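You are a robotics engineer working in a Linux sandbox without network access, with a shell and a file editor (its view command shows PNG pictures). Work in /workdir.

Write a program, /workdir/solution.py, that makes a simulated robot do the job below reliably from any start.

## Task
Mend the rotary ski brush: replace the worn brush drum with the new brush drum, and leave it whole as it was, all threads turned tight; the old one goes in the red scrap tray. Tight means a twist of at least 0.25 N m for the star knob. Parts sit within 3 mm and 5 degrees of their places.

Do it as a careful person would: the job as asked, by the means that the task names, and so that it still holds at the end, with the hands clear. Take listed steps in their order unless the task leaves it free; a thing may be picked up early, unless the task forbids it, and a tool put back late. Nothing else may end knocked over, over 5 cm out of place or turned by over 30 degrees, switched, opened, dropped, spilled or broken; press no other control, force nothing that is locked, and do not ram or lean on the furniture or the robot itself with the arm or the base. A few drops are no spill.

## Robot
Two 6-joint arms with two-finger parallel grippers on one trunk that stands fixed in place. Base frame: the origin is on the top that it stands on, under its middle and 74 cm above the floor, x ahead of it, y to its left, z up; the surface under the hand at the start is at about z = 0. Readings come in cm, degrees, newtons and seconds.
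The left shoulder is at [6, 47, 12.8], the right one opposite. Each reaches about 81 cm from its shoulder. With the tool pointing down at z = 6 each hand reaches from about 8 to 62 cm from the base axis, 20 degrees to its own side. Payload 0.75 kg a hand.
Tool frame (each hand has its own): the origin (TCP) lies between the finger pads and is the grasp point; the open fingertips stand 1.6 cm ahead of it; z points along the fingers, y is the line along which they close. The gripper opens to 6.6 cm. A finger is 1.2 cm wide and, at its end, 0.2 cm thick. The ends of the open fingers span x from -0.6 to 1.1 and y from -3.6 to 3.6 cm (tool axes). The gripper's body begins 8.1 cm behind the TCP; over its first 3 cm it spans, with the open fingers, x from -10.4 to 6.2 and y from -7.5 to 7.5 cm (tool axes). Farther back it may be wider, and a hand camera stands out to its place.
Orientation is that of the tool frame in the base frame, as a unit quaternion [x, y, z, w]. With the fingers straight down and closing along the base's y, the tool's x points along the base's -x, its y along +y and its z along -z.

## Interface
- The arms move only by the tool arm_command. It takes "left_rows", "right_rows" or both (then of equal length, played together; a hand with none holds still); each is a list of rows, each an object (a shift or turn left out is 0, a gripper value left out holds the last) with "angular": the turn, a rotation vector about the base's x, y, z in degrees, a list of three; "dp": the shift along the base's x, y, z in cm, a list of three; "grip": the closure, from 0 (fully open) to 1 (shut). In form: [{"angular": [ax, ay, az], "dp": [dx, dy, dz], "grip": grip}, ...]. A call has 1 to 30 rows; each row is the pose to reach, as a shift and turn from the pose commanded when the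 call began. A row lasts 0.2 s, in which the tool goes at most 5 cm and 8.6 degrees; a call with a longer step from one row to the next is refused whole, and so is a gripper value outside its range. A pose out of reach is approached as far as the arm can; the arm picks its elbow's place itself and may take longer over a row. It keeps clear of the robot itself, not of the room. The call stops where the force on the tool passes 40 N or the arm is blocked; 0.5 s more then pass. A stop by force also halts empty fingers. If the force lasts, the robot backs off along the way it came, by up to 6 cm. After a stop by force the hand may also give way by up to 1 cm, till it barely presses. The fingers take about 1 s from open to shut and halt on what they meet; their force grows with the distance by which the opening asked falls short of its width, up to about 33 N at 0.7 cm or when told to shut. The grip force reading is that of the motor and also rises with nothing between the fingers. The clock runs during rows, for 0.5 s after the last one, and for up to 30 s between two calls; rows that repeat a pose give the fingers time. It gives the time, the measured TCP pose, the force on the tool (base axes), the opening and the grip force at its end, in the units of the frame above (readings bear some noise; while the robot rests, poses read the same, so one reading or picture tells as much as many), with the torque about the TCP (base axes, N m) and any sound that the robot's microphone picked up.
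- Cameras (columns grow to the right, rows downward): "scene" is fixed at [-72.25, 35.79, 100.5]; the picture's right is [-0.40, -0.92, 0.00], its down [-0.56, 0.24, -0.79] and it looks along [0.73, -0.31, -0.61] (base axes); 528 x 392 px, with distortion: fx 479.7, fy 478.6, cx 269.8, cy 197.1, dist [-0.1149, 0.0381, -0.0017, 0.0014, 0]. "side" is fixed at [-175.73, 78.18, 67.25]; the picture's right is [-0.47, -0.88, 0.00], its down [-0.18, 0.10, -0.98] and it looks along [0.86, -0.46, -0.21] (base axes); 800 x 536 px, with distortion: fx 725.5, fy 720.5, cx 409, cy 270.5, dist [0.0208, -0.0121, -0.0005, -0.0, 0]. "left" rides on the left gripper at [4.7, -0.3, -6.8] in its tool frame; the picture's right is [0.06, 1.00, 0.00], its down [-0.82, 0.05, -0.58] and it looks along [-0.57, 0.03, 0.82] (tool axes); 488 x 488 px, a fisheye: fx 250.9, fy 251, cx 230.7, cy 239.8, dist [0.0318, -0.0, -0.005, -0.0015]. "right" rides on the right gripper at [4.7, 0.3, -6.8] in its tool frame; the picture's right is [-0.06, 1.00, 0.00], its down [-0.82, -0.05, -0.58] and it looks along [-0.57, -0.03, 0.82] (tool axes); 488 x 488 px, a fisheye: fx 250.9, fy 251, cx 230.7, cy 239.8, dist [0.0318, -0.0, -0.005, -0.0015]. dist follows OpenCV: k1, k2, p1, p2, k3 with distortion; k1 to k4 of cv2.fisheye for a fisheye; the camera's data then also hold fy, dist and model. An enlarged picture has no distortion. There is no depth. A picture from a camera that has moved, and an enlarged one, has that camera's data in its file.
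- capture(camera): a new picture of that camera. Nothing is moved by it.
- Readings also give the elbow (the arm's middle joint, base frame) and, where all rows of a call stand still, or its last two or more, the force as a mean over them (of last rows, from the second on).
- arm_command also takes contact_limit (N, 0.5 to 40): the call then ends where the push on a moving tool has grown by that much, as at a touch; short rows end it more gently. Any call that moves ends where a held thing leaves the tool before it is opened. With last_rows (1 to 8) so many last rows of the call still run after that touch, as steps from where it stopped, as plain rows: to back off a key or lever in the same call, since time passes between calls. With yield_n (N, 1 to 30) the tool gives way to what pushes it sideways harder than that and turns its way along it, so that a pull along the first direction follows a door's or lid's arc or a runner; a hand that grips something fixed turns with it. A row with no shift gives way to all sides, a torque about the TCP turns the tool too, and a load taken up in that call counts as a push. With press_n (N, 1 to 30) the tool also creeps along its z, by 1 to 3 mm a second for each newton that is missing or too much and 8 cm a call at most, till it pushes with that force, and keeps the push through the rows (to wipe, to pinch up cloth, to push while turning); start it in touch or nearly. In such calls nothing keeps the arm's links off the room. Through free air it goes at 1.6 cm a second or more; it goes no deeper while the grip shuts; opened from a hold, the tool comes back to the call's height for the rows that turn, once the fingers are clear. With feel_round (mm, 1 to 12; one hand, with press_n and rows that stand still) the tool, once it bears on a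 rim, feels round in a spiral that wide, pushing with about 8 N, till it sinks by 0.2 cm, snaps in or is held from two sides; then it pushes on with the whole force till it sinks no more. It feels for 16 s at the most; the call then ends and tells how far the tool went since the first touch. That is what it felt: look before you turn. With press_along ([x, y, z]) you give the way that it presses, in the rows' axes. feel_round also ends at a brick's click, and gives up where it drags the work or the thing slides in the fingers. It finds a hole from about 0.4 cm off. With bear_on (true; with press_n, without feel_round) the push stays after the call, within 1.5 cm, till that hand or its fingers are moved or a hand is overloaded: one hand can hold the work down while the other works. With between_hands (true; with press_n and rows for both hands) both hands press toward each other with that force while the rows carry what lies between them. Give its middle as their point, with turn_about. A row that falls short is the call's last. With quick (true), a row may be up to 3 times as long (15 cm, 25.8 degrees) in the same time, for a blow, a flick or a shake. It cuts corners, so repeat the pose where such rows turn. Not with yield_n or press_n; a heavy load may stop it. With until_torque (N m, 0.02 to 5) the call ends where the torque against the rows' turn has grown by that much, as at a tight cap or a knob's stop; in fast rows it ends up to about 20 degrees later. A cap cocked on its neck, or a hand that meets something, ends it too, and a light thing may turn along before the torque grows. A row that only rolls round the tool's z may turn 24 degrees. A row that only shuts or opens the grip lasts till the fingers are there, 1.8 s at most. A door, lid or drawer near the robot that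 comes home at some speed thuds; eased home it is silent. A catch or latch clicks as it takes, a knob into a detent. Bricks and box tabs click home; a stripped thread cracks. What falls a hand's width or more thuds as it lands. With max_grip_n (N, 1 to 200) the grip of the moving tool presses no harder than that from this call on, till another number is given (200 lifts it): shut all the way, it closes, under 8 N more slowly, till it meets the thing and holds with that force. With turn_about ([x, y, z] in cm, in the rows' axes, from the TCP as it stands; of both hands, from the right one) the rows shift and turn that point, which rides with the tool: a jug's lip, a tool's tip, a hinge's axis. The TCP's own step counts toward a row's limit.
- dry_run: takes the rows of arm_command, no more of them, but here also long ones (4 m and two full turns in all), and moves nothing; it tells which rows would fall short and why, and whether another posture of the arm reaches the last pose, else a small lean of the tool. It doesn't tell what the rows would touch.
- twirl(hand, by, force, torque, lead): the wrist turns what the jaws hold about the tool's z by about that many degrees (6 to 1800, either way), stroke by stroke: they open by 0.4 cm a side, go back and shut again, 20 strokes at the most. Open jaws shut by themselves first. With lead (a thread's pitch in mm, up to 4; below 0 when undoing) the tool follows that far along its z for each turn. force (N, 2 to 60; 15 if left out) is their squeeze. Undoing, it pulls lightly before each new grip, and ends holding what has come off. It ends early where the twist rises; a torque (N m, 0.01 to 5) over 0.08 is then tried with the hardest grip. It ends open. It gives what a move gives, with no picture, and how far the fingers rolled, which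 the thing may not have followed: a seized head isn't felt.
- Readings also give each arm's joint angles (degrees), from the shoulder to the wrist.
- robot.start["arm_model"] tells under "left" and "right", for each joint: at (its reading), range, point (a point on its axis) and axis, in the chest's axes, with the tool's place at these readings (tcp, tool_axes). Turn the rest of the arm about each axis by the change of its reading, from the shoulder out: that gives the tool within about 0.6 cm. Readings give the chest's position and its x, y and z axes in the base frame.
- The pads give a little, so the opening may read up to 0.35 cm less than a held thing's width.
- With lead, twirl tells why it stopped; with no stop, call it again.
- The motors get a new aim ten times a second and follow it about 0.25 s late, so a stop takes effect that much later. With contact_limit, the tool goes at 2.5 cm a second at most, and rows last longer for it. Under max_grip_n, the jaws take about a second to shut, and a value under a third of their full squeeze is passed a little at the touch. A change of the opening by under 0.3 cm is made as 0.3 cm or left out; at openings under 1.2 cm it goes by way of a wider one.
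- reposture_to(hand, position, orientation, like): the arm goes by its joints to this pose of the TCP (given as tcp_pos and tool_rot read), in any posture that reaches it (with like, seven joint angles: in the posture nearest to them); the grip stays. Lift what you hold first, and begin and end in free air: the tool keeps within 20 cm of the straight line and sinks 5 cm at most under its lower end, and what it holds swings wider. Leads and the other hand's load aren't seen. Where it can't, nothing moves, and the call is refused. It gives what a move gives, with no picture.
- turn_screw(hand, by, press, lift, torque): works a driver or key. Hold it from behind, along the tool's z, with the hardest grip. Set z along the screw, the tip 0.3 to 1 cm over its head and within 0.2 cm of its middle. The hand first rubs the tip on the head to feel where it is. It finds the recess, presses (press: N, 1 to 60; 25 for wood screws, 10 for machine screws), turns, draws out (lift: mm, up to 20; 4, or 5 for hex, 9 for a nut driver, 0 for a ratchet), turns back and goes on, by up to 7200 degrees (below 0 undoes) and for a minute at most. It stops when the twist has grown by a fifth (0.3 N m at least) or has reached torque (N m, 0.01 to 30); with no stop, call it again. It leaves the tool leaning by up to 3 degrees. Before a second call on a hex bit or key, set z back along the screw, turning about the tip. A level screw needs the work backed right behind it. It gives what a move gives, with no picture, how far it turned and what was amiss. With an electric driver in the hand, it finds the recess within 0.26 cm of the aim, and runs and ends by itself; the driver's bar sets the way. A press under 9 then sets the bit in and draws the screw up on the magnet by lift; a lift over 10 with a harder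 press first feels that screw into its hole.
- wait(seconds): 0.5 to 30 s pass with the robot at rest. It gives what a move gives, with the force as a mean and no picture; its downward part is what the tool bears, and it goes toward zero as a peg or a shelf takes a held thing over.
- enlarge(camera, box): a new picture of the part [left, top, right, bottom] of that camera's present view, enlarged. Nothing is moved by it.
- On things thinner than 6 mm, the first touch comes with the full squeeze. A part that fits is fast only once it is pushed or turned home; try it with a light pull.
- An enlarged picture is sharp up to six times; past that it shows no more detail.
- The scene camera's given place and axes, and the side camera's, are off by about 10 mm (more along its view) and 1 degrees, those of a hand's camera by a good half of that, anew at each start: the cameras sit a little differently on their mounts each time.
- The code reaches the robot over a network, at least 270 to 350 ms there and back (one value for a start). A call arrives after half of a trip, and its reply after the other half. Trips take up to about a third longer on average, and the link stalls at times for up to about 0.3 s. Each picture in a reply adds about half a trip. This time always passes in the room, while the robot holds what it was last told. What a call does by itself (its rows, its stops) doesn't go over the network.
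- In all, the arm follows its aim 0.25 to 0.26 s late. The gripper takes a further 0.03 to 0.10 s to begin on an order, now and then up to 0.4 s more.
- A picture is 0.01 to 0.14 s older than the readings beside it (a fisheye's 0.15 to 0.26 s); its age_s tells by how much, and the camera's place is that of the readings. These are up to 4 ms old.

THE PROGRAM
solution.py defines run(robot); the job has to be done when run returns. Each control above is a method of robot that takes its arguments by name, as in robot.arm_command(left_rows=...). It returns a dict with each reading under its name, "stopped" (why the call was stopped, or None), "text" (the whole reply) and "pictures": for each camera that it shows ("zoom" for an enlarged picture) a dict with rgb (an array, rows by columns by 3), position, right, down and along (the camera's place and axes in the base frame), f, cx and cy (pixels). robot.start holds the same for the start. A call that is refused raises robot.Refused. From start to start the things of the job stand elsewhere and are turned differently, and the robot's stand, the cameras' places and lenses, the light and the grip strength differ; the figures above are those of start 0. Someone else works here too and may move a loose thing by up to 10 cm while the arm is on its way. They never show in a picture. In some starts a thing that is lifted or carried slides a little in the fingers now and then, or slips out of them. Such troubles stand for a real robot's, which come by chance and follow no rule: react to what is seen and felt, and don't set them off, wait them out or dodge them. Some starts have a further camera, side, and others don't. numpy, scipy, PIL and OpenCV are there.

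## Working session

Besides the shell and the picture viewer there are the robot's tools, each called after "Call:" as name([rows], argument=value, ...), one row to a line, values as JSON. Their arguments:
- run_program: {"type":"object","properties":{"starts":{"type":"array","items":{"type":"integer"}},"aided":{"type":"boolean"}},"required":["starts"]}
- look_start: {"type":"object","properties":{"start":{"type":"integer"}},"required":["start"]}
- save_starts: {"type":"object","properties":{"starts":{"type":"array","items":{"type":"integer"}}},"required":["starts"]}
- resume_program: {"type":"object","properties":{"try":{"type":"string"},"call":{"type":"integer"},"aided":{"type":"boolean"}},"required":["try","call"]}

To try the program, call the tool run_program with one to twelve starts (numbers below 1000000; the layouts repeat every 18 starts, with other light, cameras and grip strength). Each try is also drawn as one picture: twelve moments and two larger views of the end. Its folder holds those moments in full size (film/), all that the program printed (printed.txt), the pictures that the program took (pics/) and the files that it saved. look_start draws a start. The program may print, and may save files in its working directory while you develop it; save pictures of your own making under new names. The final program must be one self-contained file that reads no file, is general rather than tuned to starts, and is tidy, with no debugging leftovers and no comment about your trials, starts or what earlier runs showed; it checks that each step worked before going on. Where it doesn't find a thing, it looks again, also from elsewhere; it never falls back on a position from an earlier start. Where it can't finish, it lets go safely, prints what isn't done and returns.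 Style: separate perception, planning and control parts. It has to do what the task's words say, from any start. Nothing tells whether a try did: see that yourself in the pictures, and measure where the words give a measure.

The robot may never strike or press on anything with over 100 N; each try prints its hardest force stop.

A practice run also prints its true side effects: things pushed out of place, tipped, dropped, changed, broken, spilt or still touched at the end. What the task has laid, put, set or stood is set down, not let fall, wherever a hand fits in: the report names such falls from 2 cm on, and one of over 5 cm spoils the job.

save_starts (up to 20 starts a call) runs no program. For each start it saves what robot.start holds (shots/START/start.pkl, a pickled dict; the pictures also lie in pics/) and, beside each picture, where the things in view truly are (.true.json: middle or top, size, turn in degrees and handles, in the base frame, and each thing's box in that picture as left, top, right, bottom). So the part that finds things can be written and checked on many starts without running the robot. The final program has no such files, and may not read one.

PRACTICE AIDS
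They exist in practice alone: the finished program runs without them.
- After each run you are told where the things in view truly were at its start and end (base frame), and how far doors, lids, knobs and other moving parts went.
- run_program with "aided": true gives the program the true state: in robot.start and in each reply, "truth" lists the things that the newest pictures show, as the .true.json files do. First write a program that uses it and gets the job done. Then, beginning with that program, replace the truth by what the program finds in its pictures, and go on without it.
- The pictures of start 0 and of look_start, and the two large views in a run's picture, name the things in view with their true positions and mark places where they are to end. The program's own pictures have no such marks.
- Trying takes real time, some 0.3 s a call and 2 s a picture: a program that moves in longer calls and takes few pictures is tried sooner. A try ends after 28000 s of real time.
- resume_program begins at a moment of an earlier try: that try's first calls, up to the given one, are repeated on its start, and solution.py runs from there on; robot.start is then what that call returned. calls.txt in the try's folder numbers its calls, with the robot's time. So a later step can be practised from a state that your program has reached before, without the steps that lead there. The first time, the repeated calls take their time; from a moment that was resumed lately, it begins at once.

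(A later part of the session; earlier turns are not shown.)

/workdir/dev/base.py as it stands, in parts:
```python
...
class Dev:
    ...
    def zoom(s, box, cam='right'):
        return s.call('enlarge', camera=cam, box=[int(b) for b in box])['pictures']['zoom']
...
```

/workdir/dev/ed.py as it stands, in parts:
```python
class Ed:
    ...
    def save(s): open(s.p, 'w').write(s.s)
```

```bash
cd /workdir && ls runs/055_start20225 runs/055_start20225/film | head -40; ls runs/055_start20225/pics | tail -20; tail -70 runs/055_start20225/calls.txt | cut -c1-220
```

```text
runs/055_start20225:
calls.txt
film
film.png
pics
printed.txt
solution.py

runs/055_start20225/film:
00_0s.png
01_51s.png
02_99s.png
03_128s.png
04_182s.png
05_260s.png
06_367s.png
07_519s.png
08_711s.png
09_831s.png
10_974s.png
11_1101s.png
499_zoom.json
499_zoom.png
518_zoom.json
518_zoom.png
537_zoom.json
537_zoom.png
556_zoom.json
556_zoom.png
575_zoom.json
575_zoom.png
602_zoom.json
602_zoom.png
605_zoom.json
605_zoom.png
606_zoom.json
606_zoom.png
609_zoom.json
609_zoom.png
610_zoom.json
610_zoom.png
489 958.6 s arm_command
490 961.6 s arm_command
491 964.6 s arm_command
492 967.8 s arm_command
493 970.9 s arm_command
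494 974.1 s arm_command
495 977.0 s arm_command
496 980.2 s arm_command
497 983.2 s arm_command
498 986.5 s arm_command
499 989.3 s arm_command
500 992.5 s arm_command
501 995.6 s arm_command
502 998.8 s arm_command
503 1001.8 s arm_command
504 1002.1 s enlarge
505 1003.7 s arm_command
506 1006.5 s arm_command
507 1009.3 s arm_command
508 1012.3 s arm_command
509 1015.3 s arm_command
510 1018.5 s arm_command
511 1021.5 s arm_command
512 1024.7 s arm_command
513 1027.5 s arm_command
514 1030.5 s arm_command
515 1033.5 s arm_command
516 1036.7 s arm_command
517 1039.6 s arm_command
518 1042.9 s arm_command
519 1045.7 s arm_command
520 1048.9 s arm_command
521 1051.7 s arm_command
522 1052.0 s enlarge
523 1053.6 s arm_command
524 1055.0 s arm_command
525 1056.3 s arm_command
526 1057.5 s arm_command
527 1058.7 s arm_command
528 1060.0 s arm_command
529 1061.0 s arm_command
530 1063.8 s arm_command
531 1065.2 s arm_command
532 1066.4 s arm_command
533 1067.6 s arm_command
534 1068.8 s arm_command
535 1070.0 s arm_command
536 1071.2 s arm_command
537 1074.0 s arm_command
538 1075.9 s arm_command
539 1077.2 s arm_command
540 1078.3 s arm_command
541 1079.3 s arm_command
542 1080.5 s arm_command
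543 1081.5 s arm_command
544 1082.5 s arm_command
545 1084.1 s arm_command
546 1084.6 s dry_run
547 1087.0 s arm_command
548 1087.3 s enlarge
549 1088.2 s dry_run
550 1089.8 s arm_command
551 1090.1 s enlarge
552 1090.7 s enlarge
553 1092.1 s dry_run
554 1094.9 s arm_command
555 1095.2 s enlarge
556 1095.8 s enlarge
557 1098.1 s arm_command
558 1101.0 s arm_command
```

```bash
cd /workdir && cat src/50_arm.py; cat dev/main.py; cat dev/build.sh
```

```text
# =============================================================================
# Control: the arm and its camera
# =============================================================================

WIDTH_LEEWAY = 0.75                                           # how far a held part may read from its width
LIGHT_PULL = 9.0                                              # N as read: over the friction, under the stand's weight
JOINT_SLACK = np.array([0.25, 0.4, 0.5, 0.18, 0.12, 0.22])    # how far friction makes a joint trail its aim
USUAL_SAG = np.array([0, -0.5, -0.5, 0, 0.05, 0])             # how far weight does
JOINT_SCATTER = 0.17                                          # and how unevenly it comes to rest
SHOULDER_RANGE = (-66, 76)                                    # past this the first joint takes the arm into the trunk


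class Arm:
    """The right arm. All poses that it takes and gives are true ones, as far as it is calibrated."""

    def __init__(self, robot):
        self.robot = robot
        self.chain = Kinematics(robot.start)
        self.shoulder = self.chain.points[0]
        self.lowest, self.highest = np.r_[[SHOULDER_RANGE], self.chain.range[1:]].T
        self.joint_offsets = np.zeros(6)
        self.flange = np.eye(4)
        self.load = None                # the part in the jaws
        self.hold = np.eye(4)           # its pose in the tool's axes
        self.read(robot.start)
        self.sag = USUAL_SAG.copy()
        self.sag_doubt = np.full(6, 0.1)
        self.aim = self.joints + self.sag
        self.goal = self.pose
        self.lens = View(robot.start["pictures"]["right"])
        self.stated_mount = inverse(self.chain.forward(self.joints)) @ self.lens.stated
        self.mount = self.stated_mount

    def read(self, reply):
        self.opening = reply["right_grip_width"]
        self.pull = -reply["right_wrist_force"][2]
        self.twist = reply["right_wrist_torque"][2]
        coarse = np.array(reply["right_joint angles"])[self.chain.live]
        tool, jacobian = self.chain.jacobian(coarse)
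        self.joints = coarse + np.linalg.pinv(jacobian[:3]) @ (reply["right_tcp_pos"] - tool[:3, 3])

    def pose_at(self, joints):
        return self.chain.forward(joints + self.joint_offsets) @ self.flange

    @property
    def pose(self):
        return self.pose_at(self.joints)

    @property
    def height(self):
        return self.pose[2, 3]

    def posture(self, target):
        joints = self.chain.posture(target @ inverse(self.flange))
        return None if joints is None else joints - self.joint_offsets

    def within_limits(self, joints):
        return np.clip(joints, self.lowest + 0.8, self.highest - 0.8)

    def joint_path(self, poses):
        path = [self.joints + self.joint_offsets]
        for target in poses:
            path.append(self.chain.solve(target @ inverse(self.flange), path[-1]))
            if path[-1] is None:
                raise Mishap("a pose is out of the arm's reach")
        return np.array(path) - self.joint_offsets

    def sweep(self, origin, target):
        """Poses on the way from origin (left out) to target on which all joints turn evenly."""
        first, last = self.posture(origin), self.posture(target)
        if first is None or last is None:
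            raise Mishap("a pose is out of the arm's reach")
        first, last = self.within_limits([first, last])
        way = [self.pose_at(joints) for joints in np.linspace(first, last, 11)]
        steps = np.array([gap(b, a) for a, b in zip(way, way[1:])]).reshape(-1, 2, 3)
        count = int(np.ceil(10 * (np.linalg.norm(steps, axis=2) / (4, 7)).max() + 1e-6))
        return [self.pose_at(joints) for joints in np.linspace(first, last, count + 1)[1:]]

    def rows(self, stated_poses):
        origin = self.chain.forward(self.aim)
        return [{"dp": way[:3].tolist(), "angular": way[3:].tolist()} for way in (gap(p, origin) for p in stated_poses)]

    def can_take(self, target, run_up):
        """Whether the arm would come to this pose, and a little nearer, without meeting itself.
        It comes from above, and the last bit along its fingers."""
        nearer = moved(target, -0.3 * heading(yaw_toward(target[:3, 3] - self.shoulder)))
        before = nearer @ pose(-run_up * UP)
        high = [at_height(end, max(20, end[2, 3])) for end in (self.pose, before)]
        way = self.within_limits(self.joint_path([high[0], *self.sweep(*high)[::3], high[1], before, nearer])[1:])
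        reply = self.robot.dry_run(right_rows=self.rows(self.chain.forward(joints + self.sag) for joints in way))
        return "would fall short" not in reply["text"]

    def play(self, aims, opening=None):
        """Sets the jaws, then takes the joints' aims through the given ones. Tells whether nothing stopped it."""
        steps = [self.chain.forward(self.aim)]
        for aim in aims:
            steps += line(steps[-1], self.chain.forward(aim), 4.8, 8.4)
        steps = steps[opening is None:]
        stopped = False
        while steps and not stopped:
            batch, steps = steps[:30], steps[30:]
            rows = self.rows(batch)
            if opening is not None:
                rows[0]["grip"] = 1 - min(opening, FULL_OPENING) / FULL_OPENING
            reply = self.robot.arm_command(right_rows=rows)
            self.read(reply)
            self.aim = self.chain.solve(batch[-1], self.joints)
            stopped = bool(reply["stopped"]) or "out of reach" in reply["text"]
        if stopped:
            self.read(self.robot.wait(seconds=1.0))
            self.start_afresh()
        if self.load and self.opening < self.load.width - WIDTH_LEEWAY:
            part, self.load = self.load, None
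            raise Mishap(f"the {part.name} slipped out of the fingers")
        return not stopped

    def start_afresh(self):
        """After a call that ended early, the arm is told to stay where it is."""
        self.aim = self.joints.copy()
        self.sag_doubt += 0.1

    def follow(self, poses, opening=None, free=True):
        """Goes through poses, aiming each joint ahead by as much as it trails.
        From a move through free air it learns how far the joints sag."""
        path = self.within_limits(self.joint_path(poses))
        lead = np.clip(self.aim - self.joints - self.sag, -JOINT_SLACK, JOINT_SLACK)
        aims = []
        for before, after in zip(path, path[1:]):
            share = np.clip(np.abs(after - before) / 0.2, 0, 1)
            lead = lead + share * (np.sign(after - before) * JOINT_SLACK - lead)
            aims.append(after + self.sag + lead)
        self.goal = poses[-1]
        self.sag_doubt += 0.002 + (0.006 * np.ptp(path[:, 1:5], axis=0).max()) ** 2
        if not self.play(aims, opening):
            raise Mishap("the arm was stopped on its way")
        if free:
            telling = np.abs(path[-1] - path[max(-3, -len(path))]) > 0.4
            gain = telling * self.sag_doubt / (self.sag_doubt + JOINT_SCATTER ** 2)
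            self.sag += gain * (path[-1] - self.joints)
            self.sag_doubt *= 1 - gain

    def go(self, target, opening=None, free=True):
        self.follow(line(self.pose, target), opening, free)

    def settle(self, target):
        """Comes down to target till the hand is right over its place."""
        for _ in range(3):
            self.go(moved(target, 0.8 * UP))
            self.go(target)
            if apart(self.pose, target) < 0.12:
                break

    def lower(self, poses):
        """Goes down through poses, one at a time, till it meets something. Tells whether it did."""
        usual = np.clip(self.height - self.goal[2, 3], -0.15, 0.1)
        for target in poses:
            if target[2, 3] < self.height:
                self.follow([target], free=False)
                lag = self.height - target[2, 3]
                if lag > usual + 0.28:
                    return True
                usual += 0.4 * (lag - usual)
        return False

    def ease(self):
        """Stops pressing or pulling."""
        self.go(at_height(self.goal, self.height), free=False)

    def rises(self):
        """Pulls lightly on what the jaws hold. Tells whether that came along; if not, it eases off."""
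        start = self.height
        for lift in np.arange(0.3, 2, 0.25):
            self.go(at_height(self.goal, start + lift), free=False)
            if self.pull > LIGHT_PULL:
                break
            if self.height > start + 0.7:
                return True
        self.go(at_height(self.goal, start), free=False)
        return False

    def feel_for_hole(self):
        self.read(self.robot.arm_command(right_rows=[{}] * 3, press_n=6, press_along=[0, 0, -1], feel_round=5))
        self.start_afresh()
        self.goal = at_height(self.goal, self.height)

    def grip(self, opening):
        self.play([], opening)

    def view(self, picture, through_load=False):
        """A picture of the hand's camera with its true pose, and with the fingers and the load masked."""
        view = View(picture)
        view.joints = self.chain.posture(view.stated @ inverse(self.stated_mount))
        view.tool = self.pose_at(view.joints)
        view.camera = view.tool @ self.mount
        for side in (1, -1):
            view.hide(apply(view.tool, (np.array(FINGER_CORNERS) + (0, self.opening / 2, 0)) * (1, side, 1)))
        if self.load and not through_load:
            view.hide(apply(view.tool @ self.hold, self.load.hull))
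        return view

    def look(self):
        return self.view(self.robot.capture(camera="right")["pictures"]["right"])

    def look_at(self, point, radius, through_load=False):
        """An enlarged picture of the hand's camera that takes in a ball of this radius about point."""
        self.lens.camera = self.pose @ self.mount
        size = np.array(self.lens.rgb.shape[1::-1])
        angle = np.arctan(radius / np.linalg.norm(point - self.lens.camera[:3, 3]))
        half = np.clip(self.lens.picture["f"] * angle, size.min() / 12, size.min() / 2)
        centre = np.clip(self.lens.project(point), half, size - half)
        box = [int(round(v)) for v in (*(centre - half), *(centre + half))]
        return self.view(self.robot.enlarge(camera="right", box=box)["pictures"]["zoom"], through_load)


def run(robot): dev_run(robot)
#!/bin/bash
cd /workdir; cat src/*.py dev/dbg.py $1 > solution.py; python3 -m py_compile solution.py
```

```bash
cd /workdir && ls runs/055_start20225/pics/*.png | tail -22 | xargs -n1 basename | tr '\n' ' '; python3 -c "
from PIL import Image
import glob
fs=sorted(glob.glob('runs/055_start20225/pics/*zoom.png'))[-15:]
W=Image.new('RGB',(5*300,3*300))
for i,f in enumerate(fs):
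    W.paste(Image.open(f).convert('RGB').resize((300,300)),((i%5)*300,(i//5)*300))
W.save('dev/m20225.png')
"; cat dev/dbg.py | head -80
```

```text
430_zoom.png 440_zoom.png 442_zoom.png 457_zoom.png 458_zoom.png 461_zoom.png 462_zoom.png 465_zoom.png 474_zoom.png 476_zoom.png 493_zoom.png 494_zoom.png 499_zoom.png 518_zoom.png 537_zoom.png 556_zoom.png 575_zoom.png 602_zoom.png 605_zoom.png 606_zoom.png 609_zoom.png 610_zoom.png 

import pickle, os, copyreg, time, functools, traceback
np.set_printoptions(precision=2, suppress=True, linewidth=190)
NAMES = {'star knob': 'star knob', 'dust guard': 'dust guard', 'clamp disc': 'clamp disc', 'worn drum': 'worn brush drum', 'new drum': 'new brush drum', 'scrap tray': 'red scrap tray', 'stand': 'brush stand', 'brush': 'brush stand', 'shaft': 'brush stand'}
THINGS = {t.name: t for t in (STAND, WHOLE_BRUSH, TRAY, KNOB, GUARD, DISC, WORN_DRUM, NEW_DRUM)}
LOG = None
for _f, _k in zip(FORMS[5:], 'Gback Gface Wside Wprop Nside Nprop Kside Ktip Kinv Dprop'.split()): THINGS[_k] = _f
OLD = dict(F0='Gback', F1='Gface', F2='Wside', F3='Nside')
def key_of(x): return [k for k, v in THINGS.items() if v is x][0]
def log(*a):
    if LOG is not None: print(*a, file=LOG, flush=True)
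class Spy:
    def __init__(s, robot): s.r = robot; s.start = robot.start; s.Refused = robot.Refused; s.truth = robot.start.get('truth') or []; s.log = []; s.n = 0; s.last = robot.start; s.t = 0; s.held = lambda: None
    def __getattr__(s, name):
        def call(**kw):
            s.n += 1; r = getattr(s.r, name)(**kw)
            for t in r.get('truth') or []:
                old = [u for u in s.truth if u['name'] == t['name']]; held = s.held()
                if old and 'centre' in t and t['name'] != held and (np.linalg.norm(np.subtract(t['centre'], old[0]['centre'])) > 0.6 or abs(t.get('tilt', 0) - old[0].get('tilt', 0)) > 10):
                    log('   ** MOVED', s.n, name, t['name'], old[0]['centre'], '->', t['centre'], 'yaw', old[0]['yaw'], t['yaw'], 'tilt', t.get('tilt'))
            if r.get('truth'): s.truth = r['truth'] + [dict(t, stale=True) for t in s.truth if t['name'] not in [u['name'] for u in r['truth']]]
            s.log.append((name, kw, {k: v for k, v in r.items() if k != 'pictures'}))
            if 't' in r:
                s.last = r; s.t = r['t']
                extra = [x for x in r['text'].split('\n') if not x.startswith(('left_', 'right_', 'chest', 't:', 'right joints'))]
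                if extra: log('   >>', s.n, str(extra)[:400])
            return r
        return call
    def thing(s, name):
        for t in s.truth:
            if t['name'] == NAMES.get(name, name): return t
        return dict(name=name, centre=[0,0,0], yaw=0, tilt=0, foot_top_z=[0,0], stale=True)
    def brief(s, name):
        t = s.thing(name); return f"{name} {t.get('centre')} y{t['yaw']} t{t.get('tilt')} f{t.get('foot_top_z', [0])[0]}{' (stale)' if t.get('stale') else ''}"
def overlay(view, outline, name, scale=1.5):
    im = cv2.resize(np.clip(255*(view.rgb[:,:,::-1]/255.)**0.7,0,255).astype(np.uint8), None, fx=scale, fy=scale, interpolation=cv2.INTER_CUBIC)
    if outline is not None:
        px = view.project(outline.points)
        for u, ok in zip((px+0.5)*scale-0.5, view.shows(px)):
            if np.abs(u).max() < 1e4: cv2.circle(im, (int(u[0]*16), int(u[1]*16)), 14, (0,255,0) if ok else (0,0,255), -1, cv2.LINE_AA, 4)
    if name: cv2.imwrite(name, im)
    return im
def enc(x):
    if isinstance(x, Thing): return ('THING', key_of(x))
    if isinstance(x, dict): return {enc(k): enc(v) for k, v in x.items()}
    if isinstance(x, list): return [enc(v) for v in x]
    return x
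def dec(x):
    if isinstance(x, tuple) and len(x) == 2 and isinstance(x[0], str) and x[0] == 'THING': return THINGS[x[1]]
    if isinstance(x, dict): return {dec(k): dec(v) for k, v in x.items()}
    if isinstance(x, list): return [dec(v) for v in x]
    return x
def plain(o): return enc({k: v for k, v in vars(o).items() if not isinstance(v, (Arm, Table, Planner, Scout, Handler, Turner, Kinematics, View, Spy)) and k != 'robot'})
def save_job(job, name, **kw):
    pickle.dump(dict({k: plain(getattr(job, k)) for k in ('arm', 'table', 'scout', 'turner')}, scrapped=job.scrapped, start=job.robot.start, n=job.robot.n, truth=job.robot.truth, **kw), open(name, 'wb'))
def load_job(robot, name):
    d = pickle.load(open(name, 'rb')); robot.start = d['start']; robot.n = d['n']; robot.truth = d['truth']; job = Job(robot)
    for k in ('arm', 'table', 'scout', 'turner'): vars(getattr(job, k)).update(dec(d[k]))
    job.scrapped = d.get('scrapped', d.get('step', 0) > 4); job.table.map_clutter(); return job, d
SIGHTS = []
def instrument(robot, job):
    g = globals(); plain_sight, plain_fit, plain_find = g['fit_thing'], g['fit_pose'], g['likely_places']; last = {}
    def fit(*a, **k):
        r = plain_fit(*a, **k); last['fit'] = r; return r
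    def spy_sight(view, thing, guess, **k):
        t0 = time.process_time(); r = plain_sight(view, thing, guess, **k); T, q = last['fit']
        log(f'   sight#{len(SIGHTS)} {key_of(thing)} q{q:.2f}', T[:3,3], f'y{yaw_of(T):.1f} t{tilt_of(T):.1f} d', gap(T, guess)[:3], '|', robot.brief(thing.name), f'{time.process_time()-t0:.1f}s', 'NONE' if r[1] <= SURE else '')
        SIGHTS.append(dict(thing=key_of(thing), picture=view.picture, camera=view.camera, tool=view.tool, hidden=np.packbits(view.hidden), guess=guess, k=k, found=T, q=q, truth=robot.truth, n=robot.n))
        return r
    def spy_find(thing, views, table, *a):
        t0 = time.process_time(); r = plain_find(thing, views, table, *a)
        log('   find', thing[0].name, [(*p[:2,3].round(1).tolist(), round(yaw_of(p))) for p in r[:4]], '|', robot.brief(thing[0].name), f'{time.process_time()-t0:.1f}s'); return r
    g['fit_thing'], g['fit_pose'], g['likely_places'] = spy_sight, fit, spy_find
    arm = job.arm; robot.held = lambda: arm.load and NAMES[arm.load.name]
    def state():
        e = gap(arm.pose, arm.goal); r = robot.last
        return f"p{arm.pose[:3,3]} az{azimuth_of(arm.pose):.0f} err{e[:3]} w{arm.opening} F{r['right_wrist_force']} Tz{arm.twist}" + (' | ' + robot.brief(arm.load.name) if arm.load else '')
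    def trace(cls, name, level, after=True):
        f = getattr(cls, name)
```

View /workdir/dev/m20225.png

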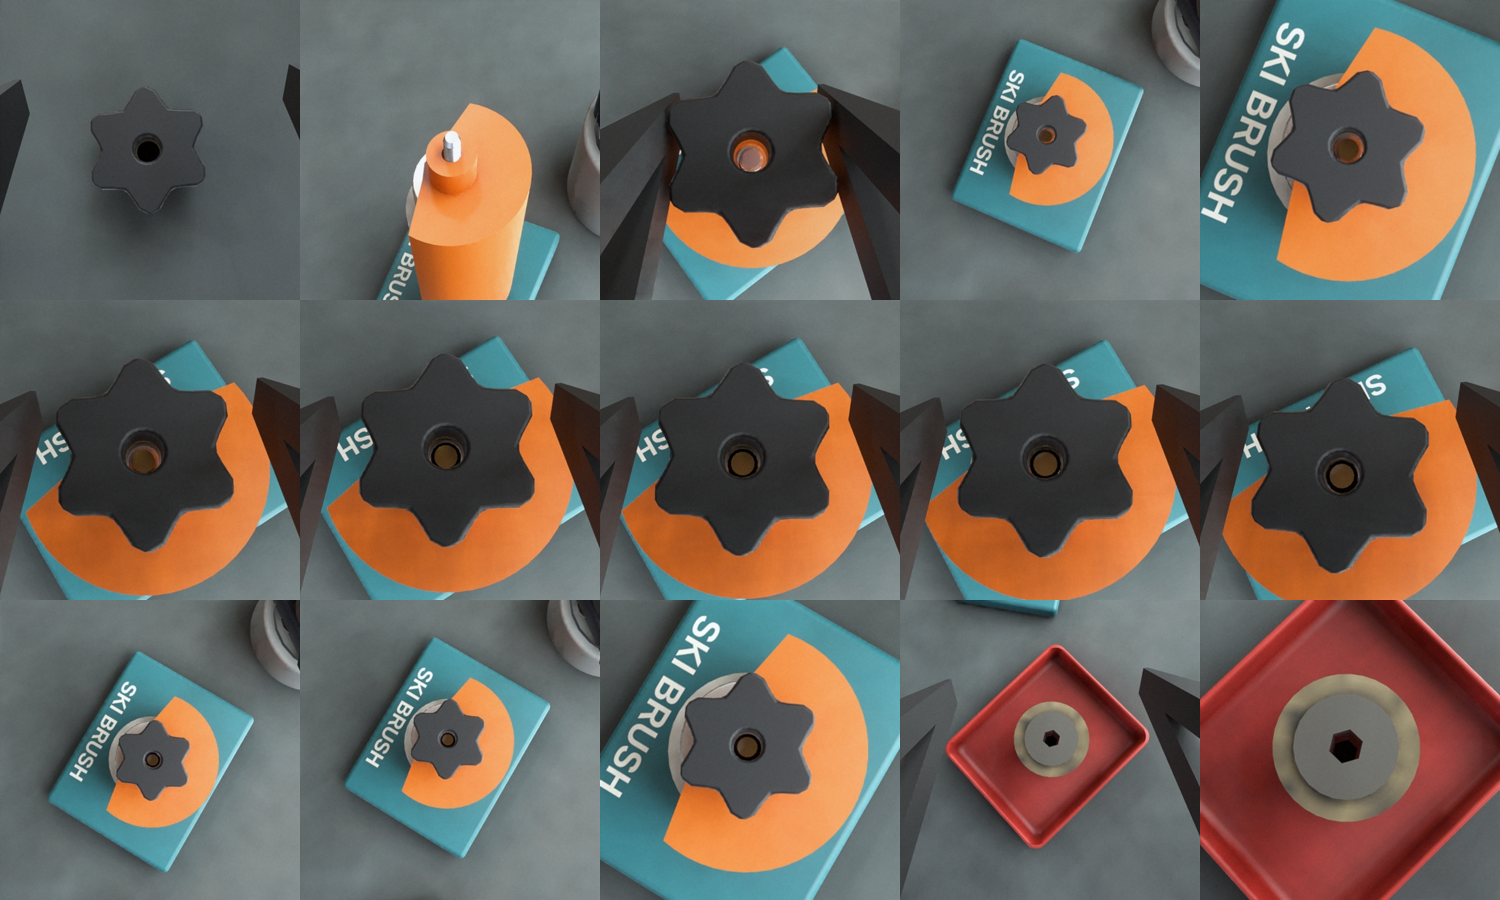

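```bash
cd /workdir && sed -n 80,200p dev/dbg.py; dev/build.sh dev/main.py; ls runs | tail -20
```

```text
        f = getattr(cls, name)
        @functools.wraps(f)
        def w(self, *a, **k):
            args = ' '.join(key_of(x) if isinstance(x, Thing) else f'{x:.0f}' if isinstance(x, (int, float)) else '' for x in a)
            if level < 2: log(' '*level + f'[{robot.n} {robot.t}] {name} {args}')
            r = f(self, *a, **k)
            if level >= 2: log(' '*level + f'[{robot.n} {robot.t}] {name} {args}', r if isinstance(r, bool) else '', state(), robot.brief('star knob') + ' ' + robot.brief('stand') if name == 'turn' else '')
            return r
        setattr(cls, name, w)
    for cls, names in ((Job, 'remove scrap fit screw_on recover look_for withdraw'), (Scout, 'get_bearings')):
        for n in names.split(): trace(cls, n, 0)
    for cls, names in ((Scout, 'calibrate search check_stand inspect approach measure_hold caught'), (Handler, 'grasp take_off draw_off let_go set_down put_on rearrange make_room'), (Turner, 'reach take_off start_thread tighten')):
        for n in names.split(): trace(cls, n, 1)
    trace(Turner, 'turn', 2)
    for n in 'follow grip lower rises feel_for_hole'.split(): trace(Arm, n, 4)
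    plain_init = Mishap.__init__
    def init(self, *a): log('!!!! MISHAP', robot.n, robot.t, *a, state()); Exception.__init__(self, *a)
    Mishap.__init__ = init
def dev_run(robot, state=None, only=None, hook=None):
    global LOG
    LOG = open('log.txt', 'w'); robot = Spy(robot); first = 0
    if state: job, d = load_job(robot, state); first = d['step']
    else: job = Job(robot)
    instrument(robot, job); steps = job.steps(); done = True
    try:
        if hook: hook(job, robot)
        for k in range(first, only or len(steps)):
            if k: save_job(job, f'state{k}.pkl', step=k); log(f'==== step {k} at call {robot.n}')
            if not job.insist(steps[k][1]): print('NOT DONE', steps[k][0]); done = False; break
        if not only: job.insist(job.withdraw)
        else: save_job(job, f'state{only}.pkl', step=only)
        print('done' if done else 'gave up', robot.n, robot.t)
    except Exception as e:
        log('!!!! MISHAP CRASH', traceback.format_exc()); print('CRASH', repr(e)[:100])
    finally:
        pickle.dump(SIGHTS, open('sights.pkl', 'wb')); pickle.dump(robot.log, open('calls.pkl', 'wb'))
def after_slip(part, n):
    def hook(job, robot):
        robot.n = n; job.arm.read(robot.last); job.arm.start_afresh(); job.table.forget(part); job.insist(job.recover)
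    return hook
def dropper(plan, seed=0):
    """Test aid: opens the fingers for a moment during long carries. plan: part -> how many times."""
    def hook(job, robot):
        rng = np.random.default_rng(int(abs(robot.start['right_tcp_pos'][0]) * 1000) + seed); arm = job.arm; plain = robot.__getattr__('arm_command')
        def command(**kw):
            rows = kw['right_rows']; part = arm.load
            if part and plan.get(part, 0) > 0 and len(rows) >= 5 and np.linalg.norm(rows[-1].get('dp', [0,0,0])[:2]) > 8 and rng.random() < 0.7 and tilt_of(arm.pose @ arm.hold) < 20 and abs(tilt_of(arm.hold) - 180 + LEAN) < 12 and arm.hold[0, 2] > 0:
                plan[part] -= 1; k = int(rng.integers(1, len(rows) - 1)); rows = [dict(r) for r in rows]
                rows[k]['grip'] = max(0, 1 - (arm.opening + 0.6) / FULL_OPENING); rows = rows[:k+3] + [rows[min(k+2, len(rows)-1)]] * 3
                plain(right_rows=rows); r = plain(right_rows=[dict(grip=1)]); r['stopped'] = 'dropped'
                log('!!!! TEST DROP', robot.n, 'row', k, robot.brief(part.name)); return r
            return plain(**kw)
        robot.arm_command = command
    return hook
052_start6058
052_start7069
052_start8080
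052_start9091
053_start2014
054_start3025
054_start4036
054_start6058
055_start20016
055_start20035
055_start20054
055_start20073
055_start20092
055_start20111
055_start20130
055_start20149
055_start20168
055_start20187
055_start20206
055_start20225
```

Call:
run_program(starts=[20225], aided=true)

```text
start 20225: the program ran to its end; ended at 926 s after 480 calls; force stops 0; side effects: none; picture: runs/056_start20225/film.png
truly, at the start (base frame, cm): new brush drum middle [40.0, -30.8, 3.5], turned 134.0 degrees; clamp disc middle [3.5, -16.3, 10.4], turned -45.0 degrees; dust guard middle [4.4, -15.4, 7.8], turned -45.0 degrees; star knob middle [3.5, -16.3, 13.5], turned -45.0 degrees; worn brush drum middle [3.5, -16.3, 6.3], turned -45.0 degrees; scrap top [21.9, -27.8, 0.4], turned 92.0 degrees; red scrap tray middle [21.9, -27.8, 1.5], turned 92.0 degrees; leaflet middle [50.4, -10.2, 13.3], turned -43.0 degrees; brush stand middle [3.5, -16.3, 6.6], turned -45.0 degrees
truly, at the end (base frame, cm): new brush drum middle [3.6, -16.3, 6.3], turned -165.0 degrees; clamp disc middle [3.6, -16.3, 10.4], turned -33.0 degrees; dust guard middle [4.5, -15.4, 7.8], turned -45.0 degrees; star knob middle [3.6, -16.3, 13.5], turned -16.0 degrees; worn brush drum middle [22.1, -27.3, 3.9], turned -75.0 degrees; scrap top [21.9, -27.8, 0.4], turned 92.0 degrees; red scrap tray middle [21.9, -27.8, 1.5], turned 92.0 degrees; leaflet middle [50.4, -10.2, 13.3], turned -43.0 degrees
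The star knob is tight: it took a twist of 0.50 N m.
done 480 926.2
```

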